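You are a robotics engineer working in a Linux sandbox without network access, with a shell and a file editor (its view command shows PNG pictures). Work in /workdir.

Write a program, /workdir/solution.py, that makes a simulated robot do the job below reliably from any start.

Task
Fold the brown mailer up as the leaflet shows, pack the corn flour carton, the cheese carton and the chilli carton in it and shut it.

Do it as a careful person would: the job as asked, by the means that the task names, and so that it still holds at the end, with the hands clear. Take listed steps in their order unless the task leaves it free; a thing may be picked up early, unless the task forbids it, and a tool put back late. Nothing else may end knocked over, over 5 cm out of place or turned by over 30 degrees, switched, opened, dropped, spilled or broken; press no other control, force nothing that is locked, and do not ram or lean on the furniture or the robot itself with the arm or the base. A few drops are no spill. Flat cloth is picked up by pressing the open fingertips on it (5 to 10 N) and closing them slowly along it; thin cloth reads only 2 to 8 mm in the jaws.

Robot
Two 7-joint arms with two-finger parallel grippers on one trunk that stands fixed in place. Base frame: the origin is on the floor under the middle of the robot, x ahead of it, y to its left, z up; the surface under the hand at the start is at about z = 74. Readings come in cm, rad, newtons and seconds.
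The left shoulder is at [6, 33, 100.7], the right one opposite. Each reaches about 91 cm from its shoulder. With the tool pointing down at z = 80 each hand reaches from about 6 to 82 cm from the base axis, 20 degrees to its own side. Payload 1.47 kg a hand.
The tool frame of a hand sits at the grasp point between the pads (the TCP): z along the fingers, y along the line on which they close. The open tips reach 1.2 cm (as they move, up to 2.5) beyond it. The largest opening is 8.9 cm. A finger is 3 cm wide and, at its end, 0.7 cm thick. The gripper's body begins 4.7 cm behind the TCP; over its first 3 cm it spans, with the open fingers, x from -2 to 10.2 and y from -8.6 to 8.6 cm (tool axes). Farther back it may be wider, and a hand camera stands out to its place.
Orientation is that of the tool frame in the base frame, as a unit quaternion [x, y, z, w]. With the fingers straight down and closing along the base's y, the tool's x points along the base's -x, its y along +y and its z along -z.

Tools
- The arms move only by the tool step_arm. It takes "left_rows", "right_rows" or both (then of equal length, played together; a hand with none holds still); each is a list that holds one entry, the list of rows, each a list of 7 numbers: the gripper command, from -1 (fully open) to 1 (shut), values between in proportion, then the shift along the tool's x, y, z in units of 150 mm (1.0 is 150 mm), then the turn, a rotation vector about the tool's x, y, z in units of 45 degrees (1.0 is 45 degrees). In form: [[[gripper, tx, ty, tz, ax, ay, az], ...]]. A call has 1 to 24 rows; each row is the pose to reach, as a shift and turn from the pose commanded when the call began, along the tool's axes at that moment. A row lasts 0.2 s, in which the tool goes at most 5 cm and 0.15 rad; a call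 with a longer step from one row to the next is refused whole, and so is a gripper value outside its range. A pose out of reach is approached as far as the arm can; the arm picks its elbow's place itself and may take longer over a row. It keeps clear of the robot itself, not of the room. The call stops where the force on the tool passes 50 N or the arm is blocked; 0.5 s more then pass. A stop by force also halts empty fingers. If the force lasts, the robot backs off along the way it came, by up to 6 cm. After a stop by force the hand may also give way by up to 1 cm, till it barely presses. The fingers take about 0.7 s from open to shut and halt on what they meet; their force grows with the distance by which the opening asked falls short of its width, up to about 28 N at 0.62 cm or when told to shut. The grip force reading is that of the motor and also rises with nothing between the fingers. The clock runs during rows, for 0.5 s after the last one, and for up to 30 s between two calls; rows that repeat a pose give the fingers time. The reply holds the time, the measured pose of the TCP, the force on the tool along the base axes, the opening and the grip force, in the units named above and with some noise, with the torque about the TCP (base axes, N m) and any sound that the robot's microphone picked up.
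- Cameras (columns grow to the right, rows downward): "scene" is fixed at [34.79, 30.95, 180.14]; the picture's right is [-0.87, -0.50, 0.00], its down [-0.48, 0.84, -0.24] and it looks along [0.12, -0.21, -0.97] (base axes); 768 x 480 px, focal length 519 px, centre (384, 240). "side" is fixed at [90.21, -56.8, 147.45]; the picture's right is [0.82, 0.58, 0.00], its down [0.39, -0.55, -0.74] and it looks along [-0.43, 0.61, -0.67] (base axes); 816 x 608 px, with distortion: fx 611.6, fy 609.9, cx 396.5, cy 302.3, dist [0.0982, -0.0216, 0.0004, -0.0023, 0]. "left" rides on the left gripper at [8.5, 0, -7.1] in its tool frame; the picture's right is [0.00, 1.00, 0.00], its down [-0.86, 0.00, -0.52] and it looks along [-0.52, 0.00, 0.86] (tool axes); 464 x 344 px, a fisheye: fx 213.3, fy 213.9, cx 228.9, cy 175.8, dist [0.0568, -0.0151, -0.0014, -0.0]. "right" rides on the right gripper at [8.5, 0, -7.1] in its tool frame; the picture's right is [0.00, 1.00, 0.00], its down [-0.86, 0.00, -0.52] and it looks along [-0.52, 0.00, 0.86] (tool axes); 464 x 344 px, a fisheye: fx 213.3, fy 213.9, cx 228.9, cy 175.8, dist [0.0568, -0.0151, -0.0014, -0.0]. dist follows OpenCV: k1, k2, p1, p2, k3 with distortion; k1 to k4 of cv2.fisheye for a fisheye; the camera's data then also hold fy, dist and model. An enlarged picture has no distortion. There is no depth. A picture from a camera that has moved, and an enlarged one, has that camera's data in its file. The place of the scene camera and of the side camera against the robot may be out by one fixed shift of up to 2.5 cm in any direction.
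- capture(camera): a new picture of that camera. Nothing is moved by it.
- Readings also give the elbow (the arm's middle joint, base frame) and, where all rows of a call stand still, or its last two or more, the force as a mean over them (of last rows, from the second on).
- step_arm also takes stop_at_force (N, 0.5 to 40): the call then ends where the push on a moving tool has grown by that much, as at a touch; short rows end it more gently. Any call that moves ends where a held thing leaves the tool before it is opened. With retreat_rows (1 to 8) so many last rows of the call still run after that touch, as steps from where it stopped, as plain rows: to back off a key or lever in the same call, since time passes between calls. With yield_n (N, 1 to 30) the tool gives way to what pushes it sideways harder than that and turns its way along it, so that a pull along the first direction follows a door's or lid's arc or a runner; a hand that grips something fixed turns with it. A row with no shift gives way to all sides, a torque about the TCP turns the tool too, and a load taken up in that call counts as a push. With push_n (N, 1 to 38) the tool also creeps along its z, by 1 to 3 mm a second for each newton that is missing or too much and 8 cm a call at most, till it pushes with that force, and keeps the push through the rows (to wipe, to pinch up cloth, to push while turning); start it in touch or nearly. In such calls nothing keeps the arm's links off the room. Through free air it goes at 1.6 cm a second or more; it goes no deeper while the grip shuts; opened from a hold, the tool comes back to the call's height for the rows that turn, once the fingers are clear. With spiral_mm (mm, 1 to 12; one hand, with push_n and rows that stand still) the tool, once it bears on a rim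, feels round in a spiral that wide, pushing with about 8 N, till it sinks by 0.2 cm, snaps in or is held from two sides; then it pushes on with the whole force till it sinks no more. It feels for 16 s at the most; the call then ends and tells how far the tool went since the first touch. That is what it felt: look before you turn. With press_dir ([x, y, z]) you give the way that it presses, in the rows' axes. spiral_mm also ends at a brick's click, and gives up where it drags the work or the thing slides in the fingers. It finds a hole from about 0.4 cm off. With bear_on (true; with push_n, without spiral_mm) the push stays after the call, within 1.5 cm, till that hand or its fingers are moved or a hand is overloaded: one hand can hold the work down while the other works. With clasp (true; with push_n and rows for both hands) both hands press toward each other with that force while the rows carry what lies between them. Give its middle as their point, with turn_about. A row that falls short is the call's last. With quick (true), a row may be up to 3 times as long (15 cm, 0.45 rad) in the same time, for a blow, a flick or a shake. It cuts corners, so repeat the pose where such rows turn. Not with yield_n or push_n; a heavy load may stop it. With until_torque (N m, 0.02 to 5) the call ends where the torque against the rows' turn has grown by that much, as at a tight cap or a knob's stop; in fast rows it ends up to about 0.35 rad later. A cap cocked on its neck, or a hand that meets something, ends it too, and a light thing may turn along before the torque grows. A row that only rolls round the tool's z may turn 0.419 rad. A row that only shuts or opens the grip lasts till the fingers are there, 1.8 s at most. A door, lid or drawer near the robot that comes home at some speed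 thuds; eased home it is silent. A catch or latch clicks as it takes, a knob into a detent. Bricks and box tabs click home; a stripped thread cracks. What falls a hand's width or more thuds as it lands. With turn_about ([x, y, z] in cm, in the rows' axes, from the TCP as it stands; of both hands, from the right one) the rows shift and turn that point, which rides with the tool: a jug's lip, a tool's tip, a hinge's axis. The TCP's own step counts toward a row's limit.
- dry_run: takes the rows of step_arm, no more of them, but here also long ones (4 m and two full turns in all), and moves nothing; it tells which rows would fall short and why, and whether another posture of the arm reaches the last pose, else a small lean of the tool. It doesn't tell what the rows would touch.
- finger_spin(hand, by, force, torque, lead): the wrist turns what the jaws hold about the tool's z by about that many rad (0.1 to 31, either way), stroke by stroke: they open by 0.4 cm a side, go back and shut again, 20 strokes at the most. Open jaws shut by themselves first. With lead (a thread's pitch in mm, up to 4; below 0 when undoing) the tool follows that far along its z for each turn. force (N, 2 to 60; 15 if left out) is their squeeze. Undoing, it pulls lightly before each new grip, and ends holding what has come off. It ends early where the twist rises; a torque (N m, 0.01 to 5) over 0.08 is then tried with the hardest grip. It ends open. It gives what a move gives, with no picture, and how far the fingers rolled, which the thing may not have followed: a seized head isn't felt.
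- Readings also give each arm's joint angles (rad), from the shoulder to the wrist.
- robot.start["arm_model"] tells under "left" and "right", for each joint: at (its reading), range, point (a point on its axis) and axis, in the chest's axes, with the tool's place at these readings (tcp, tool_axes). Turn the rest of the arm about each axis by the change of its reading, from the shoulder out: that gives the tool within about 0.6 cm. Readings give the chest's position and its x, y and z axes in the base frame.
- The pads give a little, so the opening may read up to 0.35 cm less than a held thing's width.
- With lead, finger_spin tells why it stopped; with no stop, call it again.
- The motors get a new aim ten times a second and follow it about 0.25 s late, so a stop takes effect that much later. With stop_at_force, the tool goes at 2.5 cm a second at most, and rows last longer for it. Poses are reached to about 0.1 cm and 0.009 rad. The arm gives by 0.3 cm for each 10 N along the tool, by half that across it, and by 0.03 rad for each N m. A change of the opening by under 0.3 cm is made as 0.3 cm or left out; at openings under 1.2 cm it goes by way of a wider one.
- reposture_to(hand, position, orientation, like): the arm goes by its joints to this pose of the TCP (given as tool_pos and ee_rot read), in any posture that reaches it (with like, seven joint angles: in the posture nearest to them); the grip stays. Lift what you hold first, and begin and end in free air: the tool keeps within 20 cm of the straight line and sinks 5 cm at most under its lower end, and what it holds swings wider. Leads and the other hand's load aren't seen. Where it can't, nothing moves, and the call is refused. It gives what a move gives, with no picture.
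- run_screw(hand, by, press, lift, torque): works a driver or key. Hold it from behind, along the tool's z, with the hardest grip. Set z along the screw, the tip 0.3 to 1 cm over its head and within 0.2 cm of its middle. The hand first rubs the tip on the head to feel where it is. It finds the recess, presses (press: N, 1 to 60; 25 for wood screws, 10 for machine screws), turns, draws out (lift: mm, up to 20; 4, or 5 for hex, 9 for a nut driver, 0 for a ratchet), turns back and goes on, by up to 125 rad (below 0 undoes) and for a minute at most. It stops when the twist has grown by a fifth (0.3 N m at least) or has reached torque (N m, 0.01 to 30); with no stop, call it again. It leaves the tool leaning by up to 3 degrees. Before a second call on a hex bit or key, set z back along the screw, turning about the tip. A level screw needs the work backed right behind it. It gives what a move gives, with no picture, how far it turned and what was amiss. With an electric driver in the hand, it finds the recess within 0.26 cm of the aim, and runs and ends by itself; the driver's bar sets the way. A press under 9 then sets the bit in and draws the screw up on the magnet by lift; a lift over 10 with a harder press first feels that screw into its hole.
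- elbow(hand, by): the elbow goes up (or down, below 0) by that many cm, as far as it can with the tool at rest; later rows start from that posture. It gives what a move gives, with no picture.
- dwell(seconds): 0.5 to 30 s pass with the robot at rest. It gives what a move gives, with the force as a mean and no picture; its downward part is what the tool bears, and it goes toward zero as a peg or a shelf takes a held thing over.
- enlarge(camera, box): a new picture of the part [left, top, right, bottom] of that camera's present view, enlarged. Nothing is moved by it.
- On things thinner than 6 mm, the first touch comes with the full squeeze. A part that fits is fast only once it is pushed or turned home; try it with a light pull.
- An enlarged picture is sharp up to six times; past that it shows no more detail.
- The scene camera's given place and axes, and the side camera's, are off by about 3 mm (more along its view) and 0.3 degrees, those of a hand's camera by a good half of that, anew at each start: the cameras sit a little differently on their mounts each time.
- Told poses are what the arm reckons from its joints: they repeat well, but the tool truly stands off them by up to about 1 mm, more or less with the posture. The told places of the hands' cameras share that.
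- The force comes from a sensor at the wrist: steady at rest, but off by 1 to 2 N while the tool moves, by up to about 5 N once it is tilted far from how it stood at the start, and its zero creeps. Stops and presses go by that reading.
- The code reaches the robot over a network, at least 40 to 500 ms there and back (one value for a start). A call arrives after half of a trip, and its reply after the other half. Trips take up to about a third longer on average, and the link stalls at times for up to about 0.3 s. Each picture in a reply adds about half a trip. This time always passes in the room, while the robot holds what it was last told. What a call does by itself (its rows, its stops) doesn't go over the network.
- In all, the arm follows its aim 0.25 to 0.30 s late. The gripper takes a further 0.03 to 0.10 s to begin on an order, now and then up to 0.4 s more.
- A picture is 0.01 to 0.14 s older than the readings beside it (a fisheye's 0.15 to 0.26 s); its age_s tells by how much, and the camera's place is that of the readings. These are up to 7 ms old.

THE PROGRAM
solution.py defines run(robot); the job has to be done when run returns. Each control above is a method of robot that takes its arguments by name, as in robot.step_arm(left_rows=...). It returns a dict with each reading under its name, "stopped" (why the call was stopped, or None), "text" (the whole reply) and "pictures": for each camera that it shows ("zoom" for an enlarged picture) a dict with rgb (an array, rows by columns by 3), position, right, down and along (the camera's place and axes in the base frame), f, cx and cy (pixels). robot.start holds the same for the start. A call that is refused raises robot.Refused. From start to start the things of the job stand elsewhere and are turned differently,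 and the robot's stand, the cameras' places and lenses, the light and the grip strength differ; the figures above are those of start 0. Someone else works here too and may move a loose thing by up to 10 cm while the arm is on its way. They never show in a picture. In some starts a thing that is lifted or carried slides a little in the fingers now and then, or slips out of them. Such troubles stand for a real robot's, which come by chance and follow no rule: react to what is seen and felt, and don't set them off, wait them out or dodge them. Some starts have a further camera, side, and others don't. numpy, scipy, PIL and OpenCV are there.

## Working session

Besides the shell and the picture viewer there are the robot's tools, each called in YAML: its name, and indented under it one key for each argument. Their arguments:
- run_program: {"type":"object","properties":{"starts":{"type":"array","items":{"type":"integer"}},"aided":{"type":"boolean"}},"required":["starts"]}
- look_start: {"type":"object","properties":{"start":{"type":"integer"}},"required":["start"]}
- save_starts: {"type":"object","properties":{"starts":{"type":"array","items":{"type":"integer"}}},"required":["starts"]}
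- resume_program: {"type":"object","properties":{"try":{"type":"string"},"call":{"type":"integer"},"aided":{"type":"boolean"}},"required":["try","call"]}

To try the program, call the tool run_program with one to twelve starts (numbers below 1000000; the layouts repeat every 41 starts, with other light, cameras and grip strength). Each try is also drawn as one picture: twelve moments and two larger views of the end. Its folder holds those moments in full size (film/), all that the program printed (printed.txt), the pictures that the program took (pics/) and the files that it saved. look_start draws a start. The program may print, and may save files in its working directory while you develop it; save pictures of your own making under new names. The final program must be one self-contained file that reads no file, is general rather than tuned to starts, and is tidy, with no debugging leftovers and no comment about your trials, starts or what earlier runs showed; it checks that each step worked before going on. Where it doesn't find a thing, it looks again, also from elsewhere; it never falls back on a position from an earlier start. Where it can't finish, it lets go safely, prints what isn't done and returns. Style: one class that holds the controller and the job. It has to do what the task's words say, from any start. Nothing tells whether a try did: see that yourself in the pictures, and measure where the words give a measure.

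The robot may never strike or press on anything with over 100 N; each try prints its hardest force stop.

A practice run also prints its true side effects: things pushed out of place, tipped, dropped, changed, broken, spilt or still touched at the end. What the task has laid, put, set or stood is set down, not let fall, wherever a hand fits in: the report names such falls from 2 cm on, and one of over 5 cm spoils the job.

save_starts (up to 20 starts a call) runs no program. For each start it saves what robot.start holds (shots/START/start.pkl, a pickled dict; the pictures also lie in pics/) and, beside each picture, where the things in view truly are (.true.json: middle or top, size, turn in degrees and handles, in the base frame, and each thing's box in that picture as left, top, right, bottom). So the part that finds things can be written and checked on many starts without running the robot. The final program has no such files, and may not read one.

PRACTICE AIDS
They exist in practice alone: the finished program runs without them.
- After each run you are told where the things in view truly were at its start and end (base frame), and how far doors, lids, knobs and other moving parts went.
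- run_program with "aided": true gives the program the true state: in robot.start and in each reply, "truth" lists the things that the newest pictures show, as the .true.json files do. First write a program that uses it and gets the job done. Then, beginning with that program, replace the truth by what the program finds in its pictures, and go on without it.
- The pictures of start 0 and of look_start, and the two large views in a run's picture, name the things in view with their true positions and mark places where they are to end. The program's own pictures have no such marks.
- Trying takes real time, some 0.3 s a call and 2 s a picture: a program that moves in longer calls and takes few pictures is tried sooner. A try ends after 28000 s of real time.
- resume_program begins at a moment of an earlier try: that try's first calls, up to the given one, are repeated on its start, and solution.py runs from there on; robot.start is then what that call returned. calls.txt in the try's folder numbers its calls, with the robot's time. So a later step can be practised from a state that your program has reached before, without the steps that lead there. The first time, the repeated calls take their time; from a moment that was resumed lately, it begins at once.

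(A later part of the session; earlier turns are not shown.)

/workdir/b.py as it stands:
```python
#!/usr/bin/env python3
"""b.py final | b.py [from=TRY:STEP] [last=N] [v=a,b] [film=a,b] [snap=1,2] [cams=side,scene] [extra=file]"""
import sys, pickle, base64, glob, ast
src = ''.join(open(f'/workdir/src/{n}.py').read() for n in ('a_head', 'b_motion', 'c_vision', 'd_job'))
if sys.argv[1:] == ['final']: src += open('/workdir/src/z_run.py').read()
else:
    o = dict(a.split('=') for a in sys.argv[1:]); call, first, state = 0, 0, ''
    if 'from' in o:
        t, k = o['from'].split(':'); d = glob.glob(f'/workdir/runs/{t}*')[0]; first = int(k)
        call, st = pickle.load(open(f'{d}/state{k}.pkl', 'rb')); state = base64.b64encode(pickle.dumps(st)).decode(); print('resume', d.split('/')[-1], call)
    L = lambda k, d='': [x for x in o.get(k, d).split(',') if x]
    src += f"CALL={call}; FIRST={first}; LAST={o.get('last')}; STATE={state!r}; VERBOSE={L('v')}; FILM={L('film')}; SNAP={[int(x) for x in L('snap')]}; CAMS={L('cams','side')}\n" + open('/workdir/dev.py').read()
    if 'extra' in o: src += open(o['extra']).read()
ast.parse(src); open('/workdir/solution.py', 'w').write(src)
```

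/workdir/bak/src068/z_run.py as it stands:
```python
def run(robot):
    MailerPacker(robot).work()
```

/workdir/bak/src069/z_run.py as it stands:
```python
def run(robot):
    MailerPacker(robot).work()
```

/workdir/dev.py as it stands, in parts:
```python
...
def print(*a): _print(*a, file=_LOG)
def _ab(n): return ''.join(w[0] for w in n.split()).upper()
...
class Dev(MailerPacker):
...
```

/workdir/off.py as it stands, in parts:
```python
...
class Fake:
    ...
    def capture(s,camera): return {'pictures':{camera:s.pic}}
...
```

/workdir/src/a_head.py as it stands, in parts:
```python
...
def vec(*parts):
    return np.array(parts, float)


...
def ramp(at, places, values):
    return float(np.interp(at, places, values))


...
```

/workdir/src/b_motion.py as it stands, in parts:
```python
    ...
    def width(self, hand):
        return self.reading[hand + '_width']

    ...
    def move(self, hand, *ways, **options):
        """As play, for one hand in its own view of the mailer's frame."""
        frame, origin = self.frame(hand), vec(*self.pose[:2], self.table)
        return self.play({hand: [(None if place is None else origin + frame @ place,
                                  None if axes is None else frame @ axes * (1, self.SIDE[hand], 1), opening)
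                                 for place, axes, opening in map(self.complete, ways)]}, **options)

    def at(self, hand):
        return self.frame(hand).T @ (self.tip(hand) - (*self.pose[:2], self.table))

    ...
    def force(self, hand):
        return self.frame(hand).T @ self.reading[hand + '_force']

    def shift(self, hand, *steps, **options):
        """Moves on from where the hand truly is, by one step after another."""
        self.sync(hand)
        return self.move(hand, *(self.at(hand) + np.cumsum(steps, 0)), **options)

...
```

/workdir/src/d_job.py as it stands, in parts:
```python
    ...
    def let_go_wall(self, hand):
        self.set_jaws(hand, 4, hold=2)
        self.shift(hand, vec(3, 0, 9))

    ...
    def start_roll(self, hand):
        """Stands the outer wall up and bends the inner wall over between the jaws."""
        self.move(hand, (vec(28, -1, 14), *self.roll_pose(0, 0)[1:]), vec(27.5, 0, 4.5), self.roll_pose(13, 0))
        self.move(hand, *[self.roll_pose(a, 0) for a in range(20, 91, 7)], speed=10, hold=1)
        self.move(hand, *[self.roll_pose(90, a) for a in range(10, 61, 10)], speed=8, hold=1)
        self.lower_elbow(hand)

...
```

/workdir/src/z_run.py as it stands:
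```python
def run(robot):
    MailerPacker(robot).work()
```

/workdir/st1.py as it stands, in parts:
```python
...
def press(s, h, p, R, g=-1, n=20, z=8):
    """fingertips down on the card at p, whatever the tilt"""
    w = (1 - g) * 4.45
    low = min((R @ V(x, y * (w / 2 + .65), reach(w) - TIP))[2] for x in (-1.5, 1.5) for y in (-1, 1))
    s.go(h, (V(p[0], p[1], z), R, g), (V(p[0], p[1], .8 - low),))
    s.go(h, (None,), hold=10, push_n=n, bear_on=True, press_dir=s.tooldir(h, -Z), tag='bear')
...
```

View /workdir/runs/070_start12/film.png

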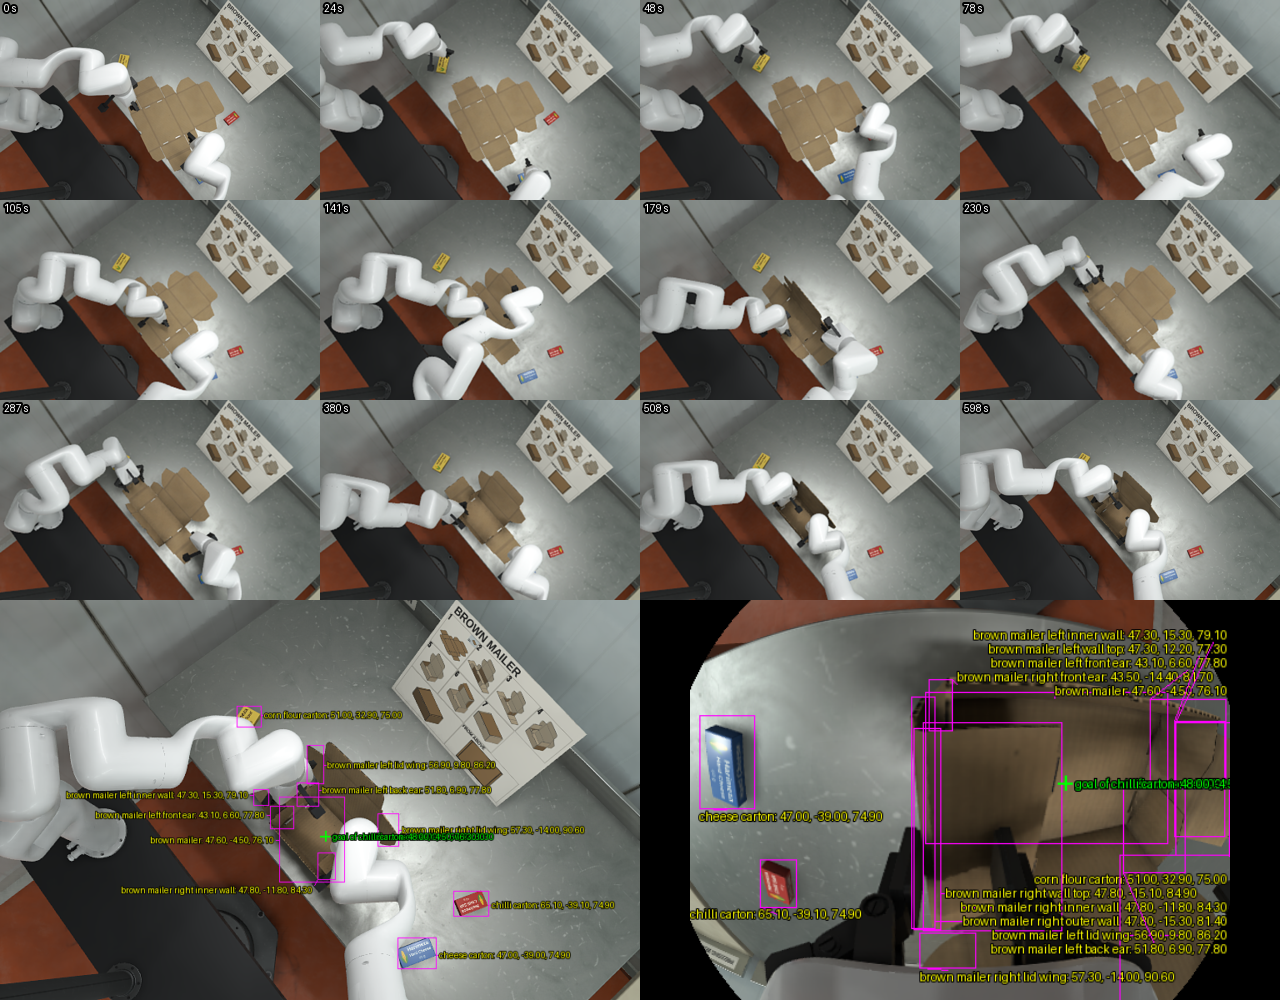

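```bash
cd /workdir; cat > x7.py <<'E'
def look(s, hand, tag):
    s.robot.fresh = {}
    for c in ('side', 'scene', hand, s.OTHER[hand]):
        s.robot.capture(camera=c); f = s.robot.fresh
        if 'front wall' in f and 'back wall' in f and 'left back ear' in f and 'left front ear' in f: break
    print(f'  {tag} {s.at(hand)} F{s.force(hand)} w{s.width(hand)}', ' '.join(f"{_ab(n)}={f[n]['now']:.0f}" + (f"({f[n]['centre'][0]},{f[n]['centre'][2]-74:.1f})" if 'ear' in n else '') for n in ('front wall', 'back wall', 'left front ear', 'left back ear', 'right front ear', 'right back ear', 'left outer wall') if n in f))
def first_side(s, hand):
    h = s.OTHER[hand]
    look(s, h, 'before'); s.start_roll(hand); look(s, h, 'rolled'); s.let_go_wall(h); look(s, h, 'free')
    for rep in range(2):
        s.move(h, (vec(10.7, -2, 12), s.ALONG, s.OPEN), vec(10.7, 0.6, 9), vec(10.7, 0.6, 6.6)); look(s, h, 'over')
        s.press(h, 6, 6); look(s, h, 'on')
        ws = np.linspace(8.5, 4.4, 15)
        for part in (ws[:5], ws[5:10], ws[10:]):
            s.press(h, 7, 2, *[(vec(10.7, ramp(w, (5.6, 8.9), (0, .6)), s.at(h)[2]), None, w) for w in part]); look(s, h, 'cl')
        s.robot.enlarge(camera='side', box=[200, 150, 600, 450])
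        s.shift(h, 9 * Z, speed=8); look(s, h, 'off')
    raise RuntimeError('end')
Dev.first_side = first_side
Dev.let_go = lambda s: None
E
./b.py from=070_start12:9 last=10 extra=x7.py cams=scene
```

```text
resume 070_start12 190
```

resume_program:
  try: "070_start12"
  call: 190
  aided: true

```text
start 12: the program ran to its end; ended at 513 s after 77 calls; force stops 0; side effects: tb box right inner is still touched; picture: runs/071_start12/film.png
truly, at the start (base frame, cm): brown mailer middle [47.6, -5.0, 74.1], turned -103.0 degrees; corn flour carton middle [51.3, 31.9, 75.0], turned 40.0 degrees; brown mailer inside top [47.9, -5.1, 74.3], turned -103.0 degrees; cheese carton middle [46.0, -37.6, 74.9], turned -8.0 degrees; chilli carton middle [75.0, -25.9, 74.9], turned 178.0 degrees; brown mailer right inner wall middle [42.7, -25.7, 74.1], turned to 0.0 degrees (shut 90.0, open 0.0); brown mailer right wall top middle [43.5, -22.2, 74.1], turned to 0.0 degrees (shut 90.0, open 0.0); brown mailer right back ear middle [53.8, -20.2, 74.1], turned to 0.0 degrees (shut 90.0, open 0.0); brown mailer right outer wall middle [44.3, -18.8, 74.1], turned to 0.0 degrees (shut 90.0, open 0.0); brown mailer right lid wing middle [63.5, -21.3, 74.1], turned to 0.0 degrees (shut 90.0, open 0.0); brown mailer right front ear middle [35.2, -15.9, 74.1], turned to -0.0 degrees (shut 90.0, open 0.0); brown mailer left front ear middle [41.4, 10.2, 74.1], turned to -0.0 degrees (shut 90.0, open 0.0); brown mailer back wall middle [57.0, -7.2, 74.1], turned to -0.0 degrees (shut 90.0, open 0.0); brown mailer front wall middle [38.2, -2.8, 74.1], turned to 0.0 degrees (shut 90.0, open 0.0); brown mailer left outer wall middle [50.8, 8.7, 74.1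], turned to 0.0 degrees (shut 90.0, open 0.0); brown mailer lid middle [66.2, -9.4, 74.1], turned to -0.0 degrees (shut 90.0, open 0.0)
truly, at the end (base frame, cm): brown mailer middle [48.1, -2.7, 74.1], turned -90.0 degrees; corn flour carton middle [51.0, 32.9, 75.0], turned 20.0 degrees; brown mailer inside top [48.5, -2.7, 74.3], turned -90.0 degrees; cheese carton middle [47.0, -39.0, 74.9], turned -20.0 degrees; chilli carton middle [65.1, -39.1, 74.9], turned 160.0 degrees; brown mailer right wall top middle [48.2, -13.2, 80.9], turned to 40.9 degrees (shut 90.0, open 0.0); brown mailer right inner wall middle [48.2, -10.6, 83.2], turned to 8.7 degrees (shut 90.0, open 0.0); brown mailer right outer wall middle [48.2, -13.5, 77.4], turned to 90.4 degrees (shut 90.0, open 0.0); brown mailer right front ear middle [44.2, -13.2, 77.7], turned to 90.4 degrees (shut 90.0, open 0.0); brown mailer right back ear middle [52.2, -13.1, 77.7], turned to 90.5 degrees (shut 90.0, open 0.0); brown mailer right lid wing middle [56.5, -14.8, 86.9], turned to 1.3 degrees (shut 90.0, open 0.0); brown mailer left lid wing middle [56.4, 9.5, 86.9], turned to -0.6 degrees (shut 90.0, open 0.0); brown mailer left front ear middle [44.1, 7.9, 77.7], turned to 87.8 degrees (shut 90.0, open 0.0); brown mailer left inner wall middle [48.0, 16.4, 80.4], turned to 1.3 degrees (shut 90.0, open 0.0); brown mailer front wall middle [41.3, -2.7, 77.3], turned to 81.7 degrees (shut 90.0, open 0.0); brown mailer lid middle [56.4, -2.6, 86.8], turned to -0.4 degrees (shut 90.0, open 0.0)
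truly, parts that move: brown mailer right inner wall turns from 90 (shut) to 0 (open) degrees: 0 at the start, -0.1 to 14.6 on the way, 8.7 at the end; brown mailer right wall top turns from 90 (shut) to 0 (open) degrees: 0 at the start, 0 to 43.8 on the way, 40.9 at the end; brown mailer right back ear turns from 90 (shut) to 0 (open) degrees: 0 at the start, -4.8 to 159.9 on the way, 90.5 at the end; brown mailer right outer wall turns from 90 (shut) to 0 (open) degrees: 0 at the start, 0 to 97.1 on the way, 90.4 at the end; brown mailer right lid wing turns from 90 (shut) to 0 (open) degrees: 0 at the start, -3 to 6.6 on the way, 1.3 at the end; brown mailer right front ear turns from 90 (shut) to 0 (open) degrees: -0 at the start, -6.4 to 169.6 on the way, 90.4 at the end; brown mailer left front ear turns from 90 (shut) to 0 (open) degrees: -0 at the start, -6.4 to 170.9 on the way, 87.8 at the end; brown mailer back wall turns from 90 (shut) to 0 (open) degrees: -0 at the start, -0 to 137.8 on the way, 81.7 at the end
```

```bash
cd /workdir && cut -c1-200 runs/071*/log.txt; ls runs/071*/pics | grep zoom
```

```text
9 rolling the right side wall #190 t=0 real=0
  before [ 5.8 -6.9  2.9] F[-0.3 -0.3 -0.3] w0.27 FW=75 BW=64 LFE=88(43.4,3.9) LBE=85(53.0,4.2) RFE=88(43.8,4.0) LOW=42
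  rolled [ 5.8 -6.9  2.9] F[ 0.9 -0.7 -0.9] w0.27 FW=75 LFE=88(43.4,3.9) LBE=85(53.0,4.2) RFE=119(43.5,3.8) RBE=108(53.6,4.2) LOW=42
  free [ 8.8 -6.9 11.9] F[-0.1 -0.  -0.4] w3.99 FW=70 BW=64 LFE=88(43.1,4.1) RFE=112(43.3,4.0) RBE=109(53.6,4.2)
  over [10.7  0.6  6.6] F[-0.1 -0.1 -0.3] w8.88 LFE=88(43.0,4.1) LBE=85(53.0,4.2) RFE=110(43.2,4.0) RBE=109(53.6,4.1) LOW=42
  on [10.7  0.7  5.7] F[-0.1  0.7  4.9] w8.91 LFE=88(42.9,4.1) LBE=86(53.0,4.2) RFE=110(43.2,4.1) RBE=109(53.6,4.1) LOW=42
  cl [10.7  0.4  5.5] F[0.5 0.4 6.2] w7.53 LFE=89(43.6,3.8) LBE=86(51.9,3.7) RFE=107(43.9,3.8) RBE=111(52.5,3.7) LOW=42
  cl [10.7  0.1  5.2] F[ 0.2 -0.2  6.8] w6.03 LFE=89(44.1,3.4) LBE=86(51.5,3.4) RFE=94(44.5,3.4) RBE=94(52.0,3.4) LOW=42
  cl [10.7 -0.1  5. ] F[-0.1 -1.   8.8] w4.56 FW=92 LFE=88(44.4,3.2) LBE=86(51.4,3.3) RFE=90(44.9,3.2) LOW=42
   #233 first_side:1303 l:[10.7 -0.1 14. ] F[ 0.2  0.  -0.3] w4.35 ['HELD-LEFT']
  off [10.7 -0.1 14. ] F[ 0.2  0.  -0.3] w4.35 FW=82 BW=82 LFE=87(43.8,3.6) LBE=85(51.8,3.6)
  over [10.7  0.6  6.6] F[-0.1  0.2 -0.2] w8.88 BW=81 LFE=87(43.9,3.7) LBE=85(52.0,3.7) RFE=91(44.2,3.7) LOW=42
  on [10.6  0.8  5.3] F[0.  0.  6.3] w8.91 LFE=87(44.0,3.6) LBE=85(52.1,3.7) RFE=91(44.3,3.6) LOW=42
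  cl [10.6  0.6  5.6] F[0.6 1.9 7.3] w7.41 BW=86 LFE=87(44.3,3.4) LBE=85(51.7,3.5) RFE=90(44.6,3.4) LOW=42
   #251 first_side:1301 l:[10.6  0.1  5.8] F[ 0.4 -0.5  6.7] w5.97 ['HELD-LEFT']
  cl [10.6  0.1  5.8] F[ 0.4 -0.5  6.7] w5.97 FW=92 LFE=88(44.5,3.2) LBE=86(51.9,3.6) LOW=36
  cl [10.6 -0.2  6. ] F[-0.7 -3.3  7.1] w4.53 FW=92 LFE=88(44.6,3.2) LBE=86(52.1,3.7) LOW=36
  off [10.6 -0.2 15. ] F[ 0.  -0.2 -0.4] w4.44 FW=82 LFE=88(44.1,3.7) RFE=90(44.2,3.7) RBE=90(52.2,3.7)
FAILED RuntimeError('end') 
  [fail #267] M48.1,-2.7,-90 FW=82 LFE=88 RBE=90 RFE=90 RIW=9 ROW=90 RWT=41
272_zoom.json
272_zoom.png
302_zoom.json
302_zoom.png
```

```bash
cd /workdir && ls && wc -l src/*.py
```

```text
b.py
bak
boxview.py
cam.py
cstat.py
dev.py
e1.py
e2.py
e3.py
e4.py
k2.py
k3.py
k4.py
k5.py
k6.py
k7.py
kin.py
lf.sh
lib.py
lk.py
mk.sh
mont.py
o1.py
o2.py
o3.py
off.py
ortho.py
pics
runs
shots
show.sh
sm.py
solution.py
src
st1.py
st2.py
st3.py
st4.py
start0
sub.py
tb.py
tv1.py
v
x.py
x1.py
x2.py
x3.py
x4.py
x5.py
x6.py
x7.py
   92 src/a_head.py
  164 src/b_motion.py
  186 src/c_vision.py
  735 src/d_job.py
    2 src/z_run.py
 1179 total
```

```bash
cd /workdir && cat src/a_head.py src/b_motion.py
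```

```text
"""Folds a roll-end mailer from its flat blank, packs three cartons in it and shuts it.

Lengths are in cm and angles in degrees. The mailer's frame has its origin under the middle of the
base panel, X to the right and Y toward the lid. Each hand works in that frame as seen from its own
side (mirrored for the left hand), so one routine serves both sides. A hand's place is that of its
shut fingertips.
"""
import math
import re

import cv2
import numpy as np
from scipy.spatial.transform import Rotation

X, Y, Z = np.eye(3)


def vec(*parts):
    return np.array(parts, float)


def rot(axis, degrees):
    return Rotation.from_rotvec(np.asarray(axis, float) * math.radians(degrees)).as_matrix()


def ramp(at, places, values):
    return float(np.interp(at, places, values))


def wrap(degrees, period=360):
    return (degrees + period / 2) % period - period / 2


class MailerPacker:
    HANDS = ('left', 'right')
    SIDE = {'left': -1, 'right': 1}
    OTHER = {'left': 'right', 'right': 'left'}

    # The gripper, and its two upright attitudes in the mailer's frame.
    TIP = 2.5
    OPEN = 8.9
    ACROSS = np.column_stack([-Y, -X, -Z])  # camera toward the robot, jaws close along X
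    ALONG = np.column_stack([-X, Y, -Z])  # camera inward, jaws close along Y
    POSTURE = [1.25, -0.6, -0.85, 2.25, -0.45, 1.3, -2.55]  # elbow up and a little outward

    # The blank: each panel's parent, a point and the axis of its crease, and its outline.
    # Outlines of the middle panels are right halves; the side panels come once for each side.
    HALF_CARD = 0.15
    MIDDLE_PANELS = {
        'base': (None, (0, 0), X, [(10.82, -6.4), (10.82, 6.4)]),
        'front': ('base', (0, -6.4), -X, [(10.55, -12.85), (10.55, -6.4)]),
        'back': ('base', (0, 6.4), X, [(10.55, 6.4), (10.55, 12.92)]),
        'lid': ('back', (0, 12.92), X, [(9.68, 12.92), (9.68, 25.35)]),
        'tuck': ('lid', (0, 25.35), X, [(9.1, 25.35), (9.1, 28.85), (8.8, 30), (8, 30.85), (6.8, 31.15)]),
    }
    SIDE_PANELS = {
        'front ear': ('front', 10.5, [(10.5, -6.65), (16.45, -6.65), (16.45, -11), (14.1, -12.4), (10.5, -12.65)]),
        'back ear': ('back', 10.5, [(10.5, 6.65), (16.45, 6.65), (16.45, 11), (14.1, 12.4), (10.5, 12.65)]),
        'outer': ('base', 10.82, [(10.82, -6.52), (17.33, -6.52), (17.33, 6.52), (10.82, 6.52)]),
        'top': ('outer', 17.33, [(17.33, -6.1), (18.01, -6.1), (18.01, 6.1), (17.33, 6.1)]),
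        'inner': ('top', 18.01, [(18.01, -6.1), (24.35, -5.8), (24.35, 5.8), (18.01, 6.1)]),
        'wing': ('lid', 9.68, [(9.68, 13.15), (11.5, 13.7), (13.35, 15.5), (15.15, 18.3), (15.15, 22.7), (9.68, 24.65)]),
    }

    BLANK_MIDDLE = vec(0, 7.7, 0)  # the centre of the smallest circle round the blank

    # A carton is gripped toward one end and with the hand leaning, which keeps the hand off the open lid.
    OFF_MIDDLE = 0.8
    LEAN = 8
    CARTONS = {'corn flour': (10, 5, 2), 'cheese': (8.5, 4.5, 1.8), 'chilli': (7, 4, 1.8)}
    # Hue and its tolerance in the log-chroma plane, and the strength that counts as none and as full.
    COLOURS = {'card': (54, 15, 0.03, 0.26), 'corn flour': (82, 16, 0.2, 0.5),
               'cheese': (226, 28, 0.05, 0.25), 'chilli': (0, 15, 0.08, 0.35)}

    def __init__(self, robot):
        self.robot = robot
        self.reading = robot.start
        self.tcp, self.axes, self.jaws, self.grey = {}, {}, {}, {}
        for hand in self.HANDS:
            self.sync(hand)
            self.jaws[hand] = self.reading[hand + '_width']
        self.panels = self.cut_blank()
        self.angles = dict.fromkeys(self.panels, 0.0)
        self.loose = {}
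        self.table = 74.0
        self.edge = None
        self.pose = None
        self.cartons = {}
        self.picked_at = None
        self.views = []
        self.clicks = 0

    # ---------------------------------------------------------------- moving

    def sync(self, hand):
        self.tcp[hand] = np.array(self.reading[hand + '_tool_pos'], float)
        self.axes[hand] = Rotation.from_quat(self.reading[hand + '_ee_rot']).as_matrix()

    def tip(self, hand):
        return self.tcp[hand] + self.TIP * self.axes[hand][:, 2]

    def width(self, hand):
        return self.reading[hand + '_width']

    @staticmethod
    def complete(way):
        """A waypoint is a place, or (place, attitude, opening) with None for what stays as it is."""
        return (*way, None, None)[:3] if isinstance(way, tuple) else (way, None, None)

    def interpolate(self, ways, speed):
        """Each hand's poses, a row apart, through waypoints that the hands pass together.

        Below the height of the box's walls, a hand sinks by at most a centimetre a row. A half turn
        leads the camera round the inner side, as the wrist cannot pass the outer one.
        """
        poses = {hand: [(self.tip(hand), self.axes[hand], self.jaws[hand])] for hand in ways}
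        for stage in zip(*ways.values()):
            legs, count = {}, 1
            for hand, way in zip(ways, stage):
                now = poses[hand][-1]
                goal = [old if new is None else new for old, new in zip(now, self.complete(way))]
                turn = Rotation.from_matrix(now[1].T @ goal[1]).as_rotvec()
                midway = now[1] @ Rotation.from_rotvec(turn / 2).as_matrix()
                if abs(turn[2]) > 2.4 and midway[1, 0] * self.SIDE[hand] < 0:
                    turn *= 1 - 2 * math.pi / np.linalg.norm(turn)
                legs[hand] = now, goal[0] - now[0], turn, goal[2] - now[2]
                count = max(count, np.linalg.norm(legs[hand][1]) / (0.2 * speed), np.linalg.norm(turn) / 0.13)
            share = 0
            while share < 1 - 1e-6:
                gentle = [(max(now[0][2] + share * shift[2] - self.table - 8, 0) + 1) / -shift[2]
                          for now, shift, _, _ in legs.values() if shift[2] < 0]
                share += min(1 - share, 1 / math.ceil(count - 1e-6), *gentle)
                for hand, ((place, axes, opening), shift, turn, widen) in legs.items():
                    poses[hand].append((place + share * shift, axes @ Rotation.from_rotvec(share * turn).as_matrix(),
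                                        opening + share * widen))
        return {hand: path[1:] for hand, path in poses.items()}

    def row(self, hand, place, axes, opening):
        shift = self.axes[hand].T @ (place - self.TIP * axes[:, 2] - self.tcp[hand]) / 15
        turn = Rotation.from_matrix(self.axes[hand].T @ axes).as_rotvec() / (math.pi / 4)
        return [float(v) for v in (np.clip(1 - 2 * opening / self.OPEN, -1, 1), *shift, *turn)]

    def play(self, ways, speed=20, hold=0, **options):
        """Moves the hands through waypoints in the base frame. Returns whether a touch ended the move."""
        paths = {hand: path + path[-1:] * hold for hand, path in self.interpolate(ways, speed).items()}
        while any(paths.values()):
            rows = {hand + '_rows': [[self.row(hand, *pose) for pose in path[:24]]] for hand, path in paths.items()}
            self.reading = self.robot.step_arm(**rows, **options)
            self.clicks += self.reading['text'].count('click')
            stop = self.reading['stopped']
            done = re.search(r'row (\d+)', stop or '')
            done = max(1, int(done.group(1))) if done else 24
            for hand, path in paths.items():
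                place, self.axes[hand], self.jaws[hand] = path[:done][-1]
                self.tcp[hand] = place - self.TIP * self.axes[hand][:, 2]
                give = 0.3 + 0.05 * np.linalg.norm(self.reading[hand + '_force'])
                if stop or 'push_n' in options or np.linalg.norm(self.tcp[hand] - self.reading[hand + '_tool_pos']) > give:
                    self.sync(hand)
            if stop and 'held thing' not in stop:
                if 'stop_at_force' in options:
                    return True
                raise RuntimeError(stop)
            rest = {hand: path[done:] or path[-1:] * bool(stop) for hand, path in paths.items()}
            paths = self.interpolate(rest, 21)
        return False

    def frame(self, hand):
        return rot(Z, self.pose[2]) * (self.SIDE[hand], 1, 1)

    def move(self, hand, *ways, **options):
        """As play, for one hand in its own view of the mailer's frame."""
        frame, origin = self.frame(hand), vec(*self.pose[:2], self.table)
        return self.play({hand: [(None if place is None else origin + frame @ place,
                                  None if axes is None else frame @ axes * (1, self.SIDE[hand], 1), opening)
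                                 for place, axes, opening in map(self.complete, ways)]}, **options)

    def at(self, hand):
        return self.frame(hand).T @ (self.tip(hand) - (*self.pose[:2], self.table))

    def attitude(self, hand):
        return self.frame(hand).T @ self.axes[hand] * (1, self.SIDE[hand], 1)

    def force(self, hand):
        return self.frame(hand).T @ self.reading[hand + '_force']

    def shift(self, hand, *steps, **options):
        """Moves on from where the hand truly is, by one step after another."""
        self.sync(hand)
        return self.move(hand, *(self.at(hand) + np.cumsum(steps, 0)), **options)

    def set_jaws(self, hand, *openings, hold=3):
        self.play({hand: [(None, None, opening) for opening in openings]}, hold=hold)

    def press(self, hand, force, hold, *ways, **options):
        """Presses straight down with this force, through the waypoints if there are any."""
        down = [float(v) for v in -self.axes[hand][2]]
        self.move(hand, *(ways or [None]), hold=hold, push_n=force, press_dir=down, **options)

    def settle(self, hand, force):
        """Lowers the hand gently until it bears with this force."""
        for _ in range(6):
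            height = self.tip(hand)[2]
            self.press(hand, force, 6)
            if height - self.tip(hand)[2] < 0.25:
                return

    def stand_by(self, hand):
        """Takes the hand beside the mailer, where its camera overlooks it, and the arm to its usual posture."""
        post = vec(26, -3, 22), self.ACROSS, 0
        self.move(hand, post, hold=1)
        if self.untwist(hand):
            self.move(hand, post, hold=1)
        elif self.drift(hand)[:3].max() > 0.15:
            self.reposture(hand, self.tcp[hand], self.axes[hand])

    def drift(self, hand):
        return abs(vec(*self.reading[hand + '_joint angles']) - self.POSTURE)

    def reposture(self, hand, tcp, axes):
        try:
            self.reading = self.robot.reposture_to(hand=hand, position=tcp.tolist(), like=self.POSTURE,
                                                   orientation=Rotation.from_matrix(axes).as_quat().tolist())
        except self.robot.Refused:
            return
        self.sync(hand)

    def lower_elbow(self, hand):
        """Swings the elbow outward, so that the shoulder stays within its range when the wrist comes close."""
        self.reading = self.robot.elbow(hand=hand, by=min(-0.5, self.table + 34 - self.reading[hand + '_elbow'][2]))

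    def untwist(self, hand):
        """Unwinds an arm whose joints have strayed far; the tool swings wide then, so it goes high up first."""
        if self.drift(hand).max() < 1.3:
            return False
        high = vec(38, -30 * self.SIDE[hand], self.table + 41)
        self.play({hand: [high]})
        self.reposture(hand, high - 6 * Z, self.upright(hand))
        return True

    def shortening(self, opening):
        """How far the fingertips draw back from their shut place at this opening."""
        return 5.46 - 5.48 * math.sqrt(1 - ((opening / 2 - 4.45) / 5.48 + 0.64) ** 2)

    def far_pad(self, opening, depth, aside=0.0):
        """A point on the pad of the finger at +y, this far back from its end, in the tool's axes."""
        return vec(aside, opening / 2, -self.shortening(opening) - depth)

    def bear_on(self, hand, x, y, axes, opening, force=22):
        """Sets the fingertips on the card and leaves them pressing it down."""
        half = opening / 2 + 0.65
        lowest = min((axes @ vec(a, b, -self.shortening(opening)))[2] for a in (-1.5, 1.5) for b in (-half, half))
        self.move(hand, (vec(x, y, 13), axes, opening), vec(x, y, 0.8 - lowest))
        self.press(hand, force, 10, bear_on=True)
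        if self.force(hand)[2] < force / 2 or self.at(hand)[2] + lowest > 1:
            raise RuntimeError('the mailer could not be held down')
```

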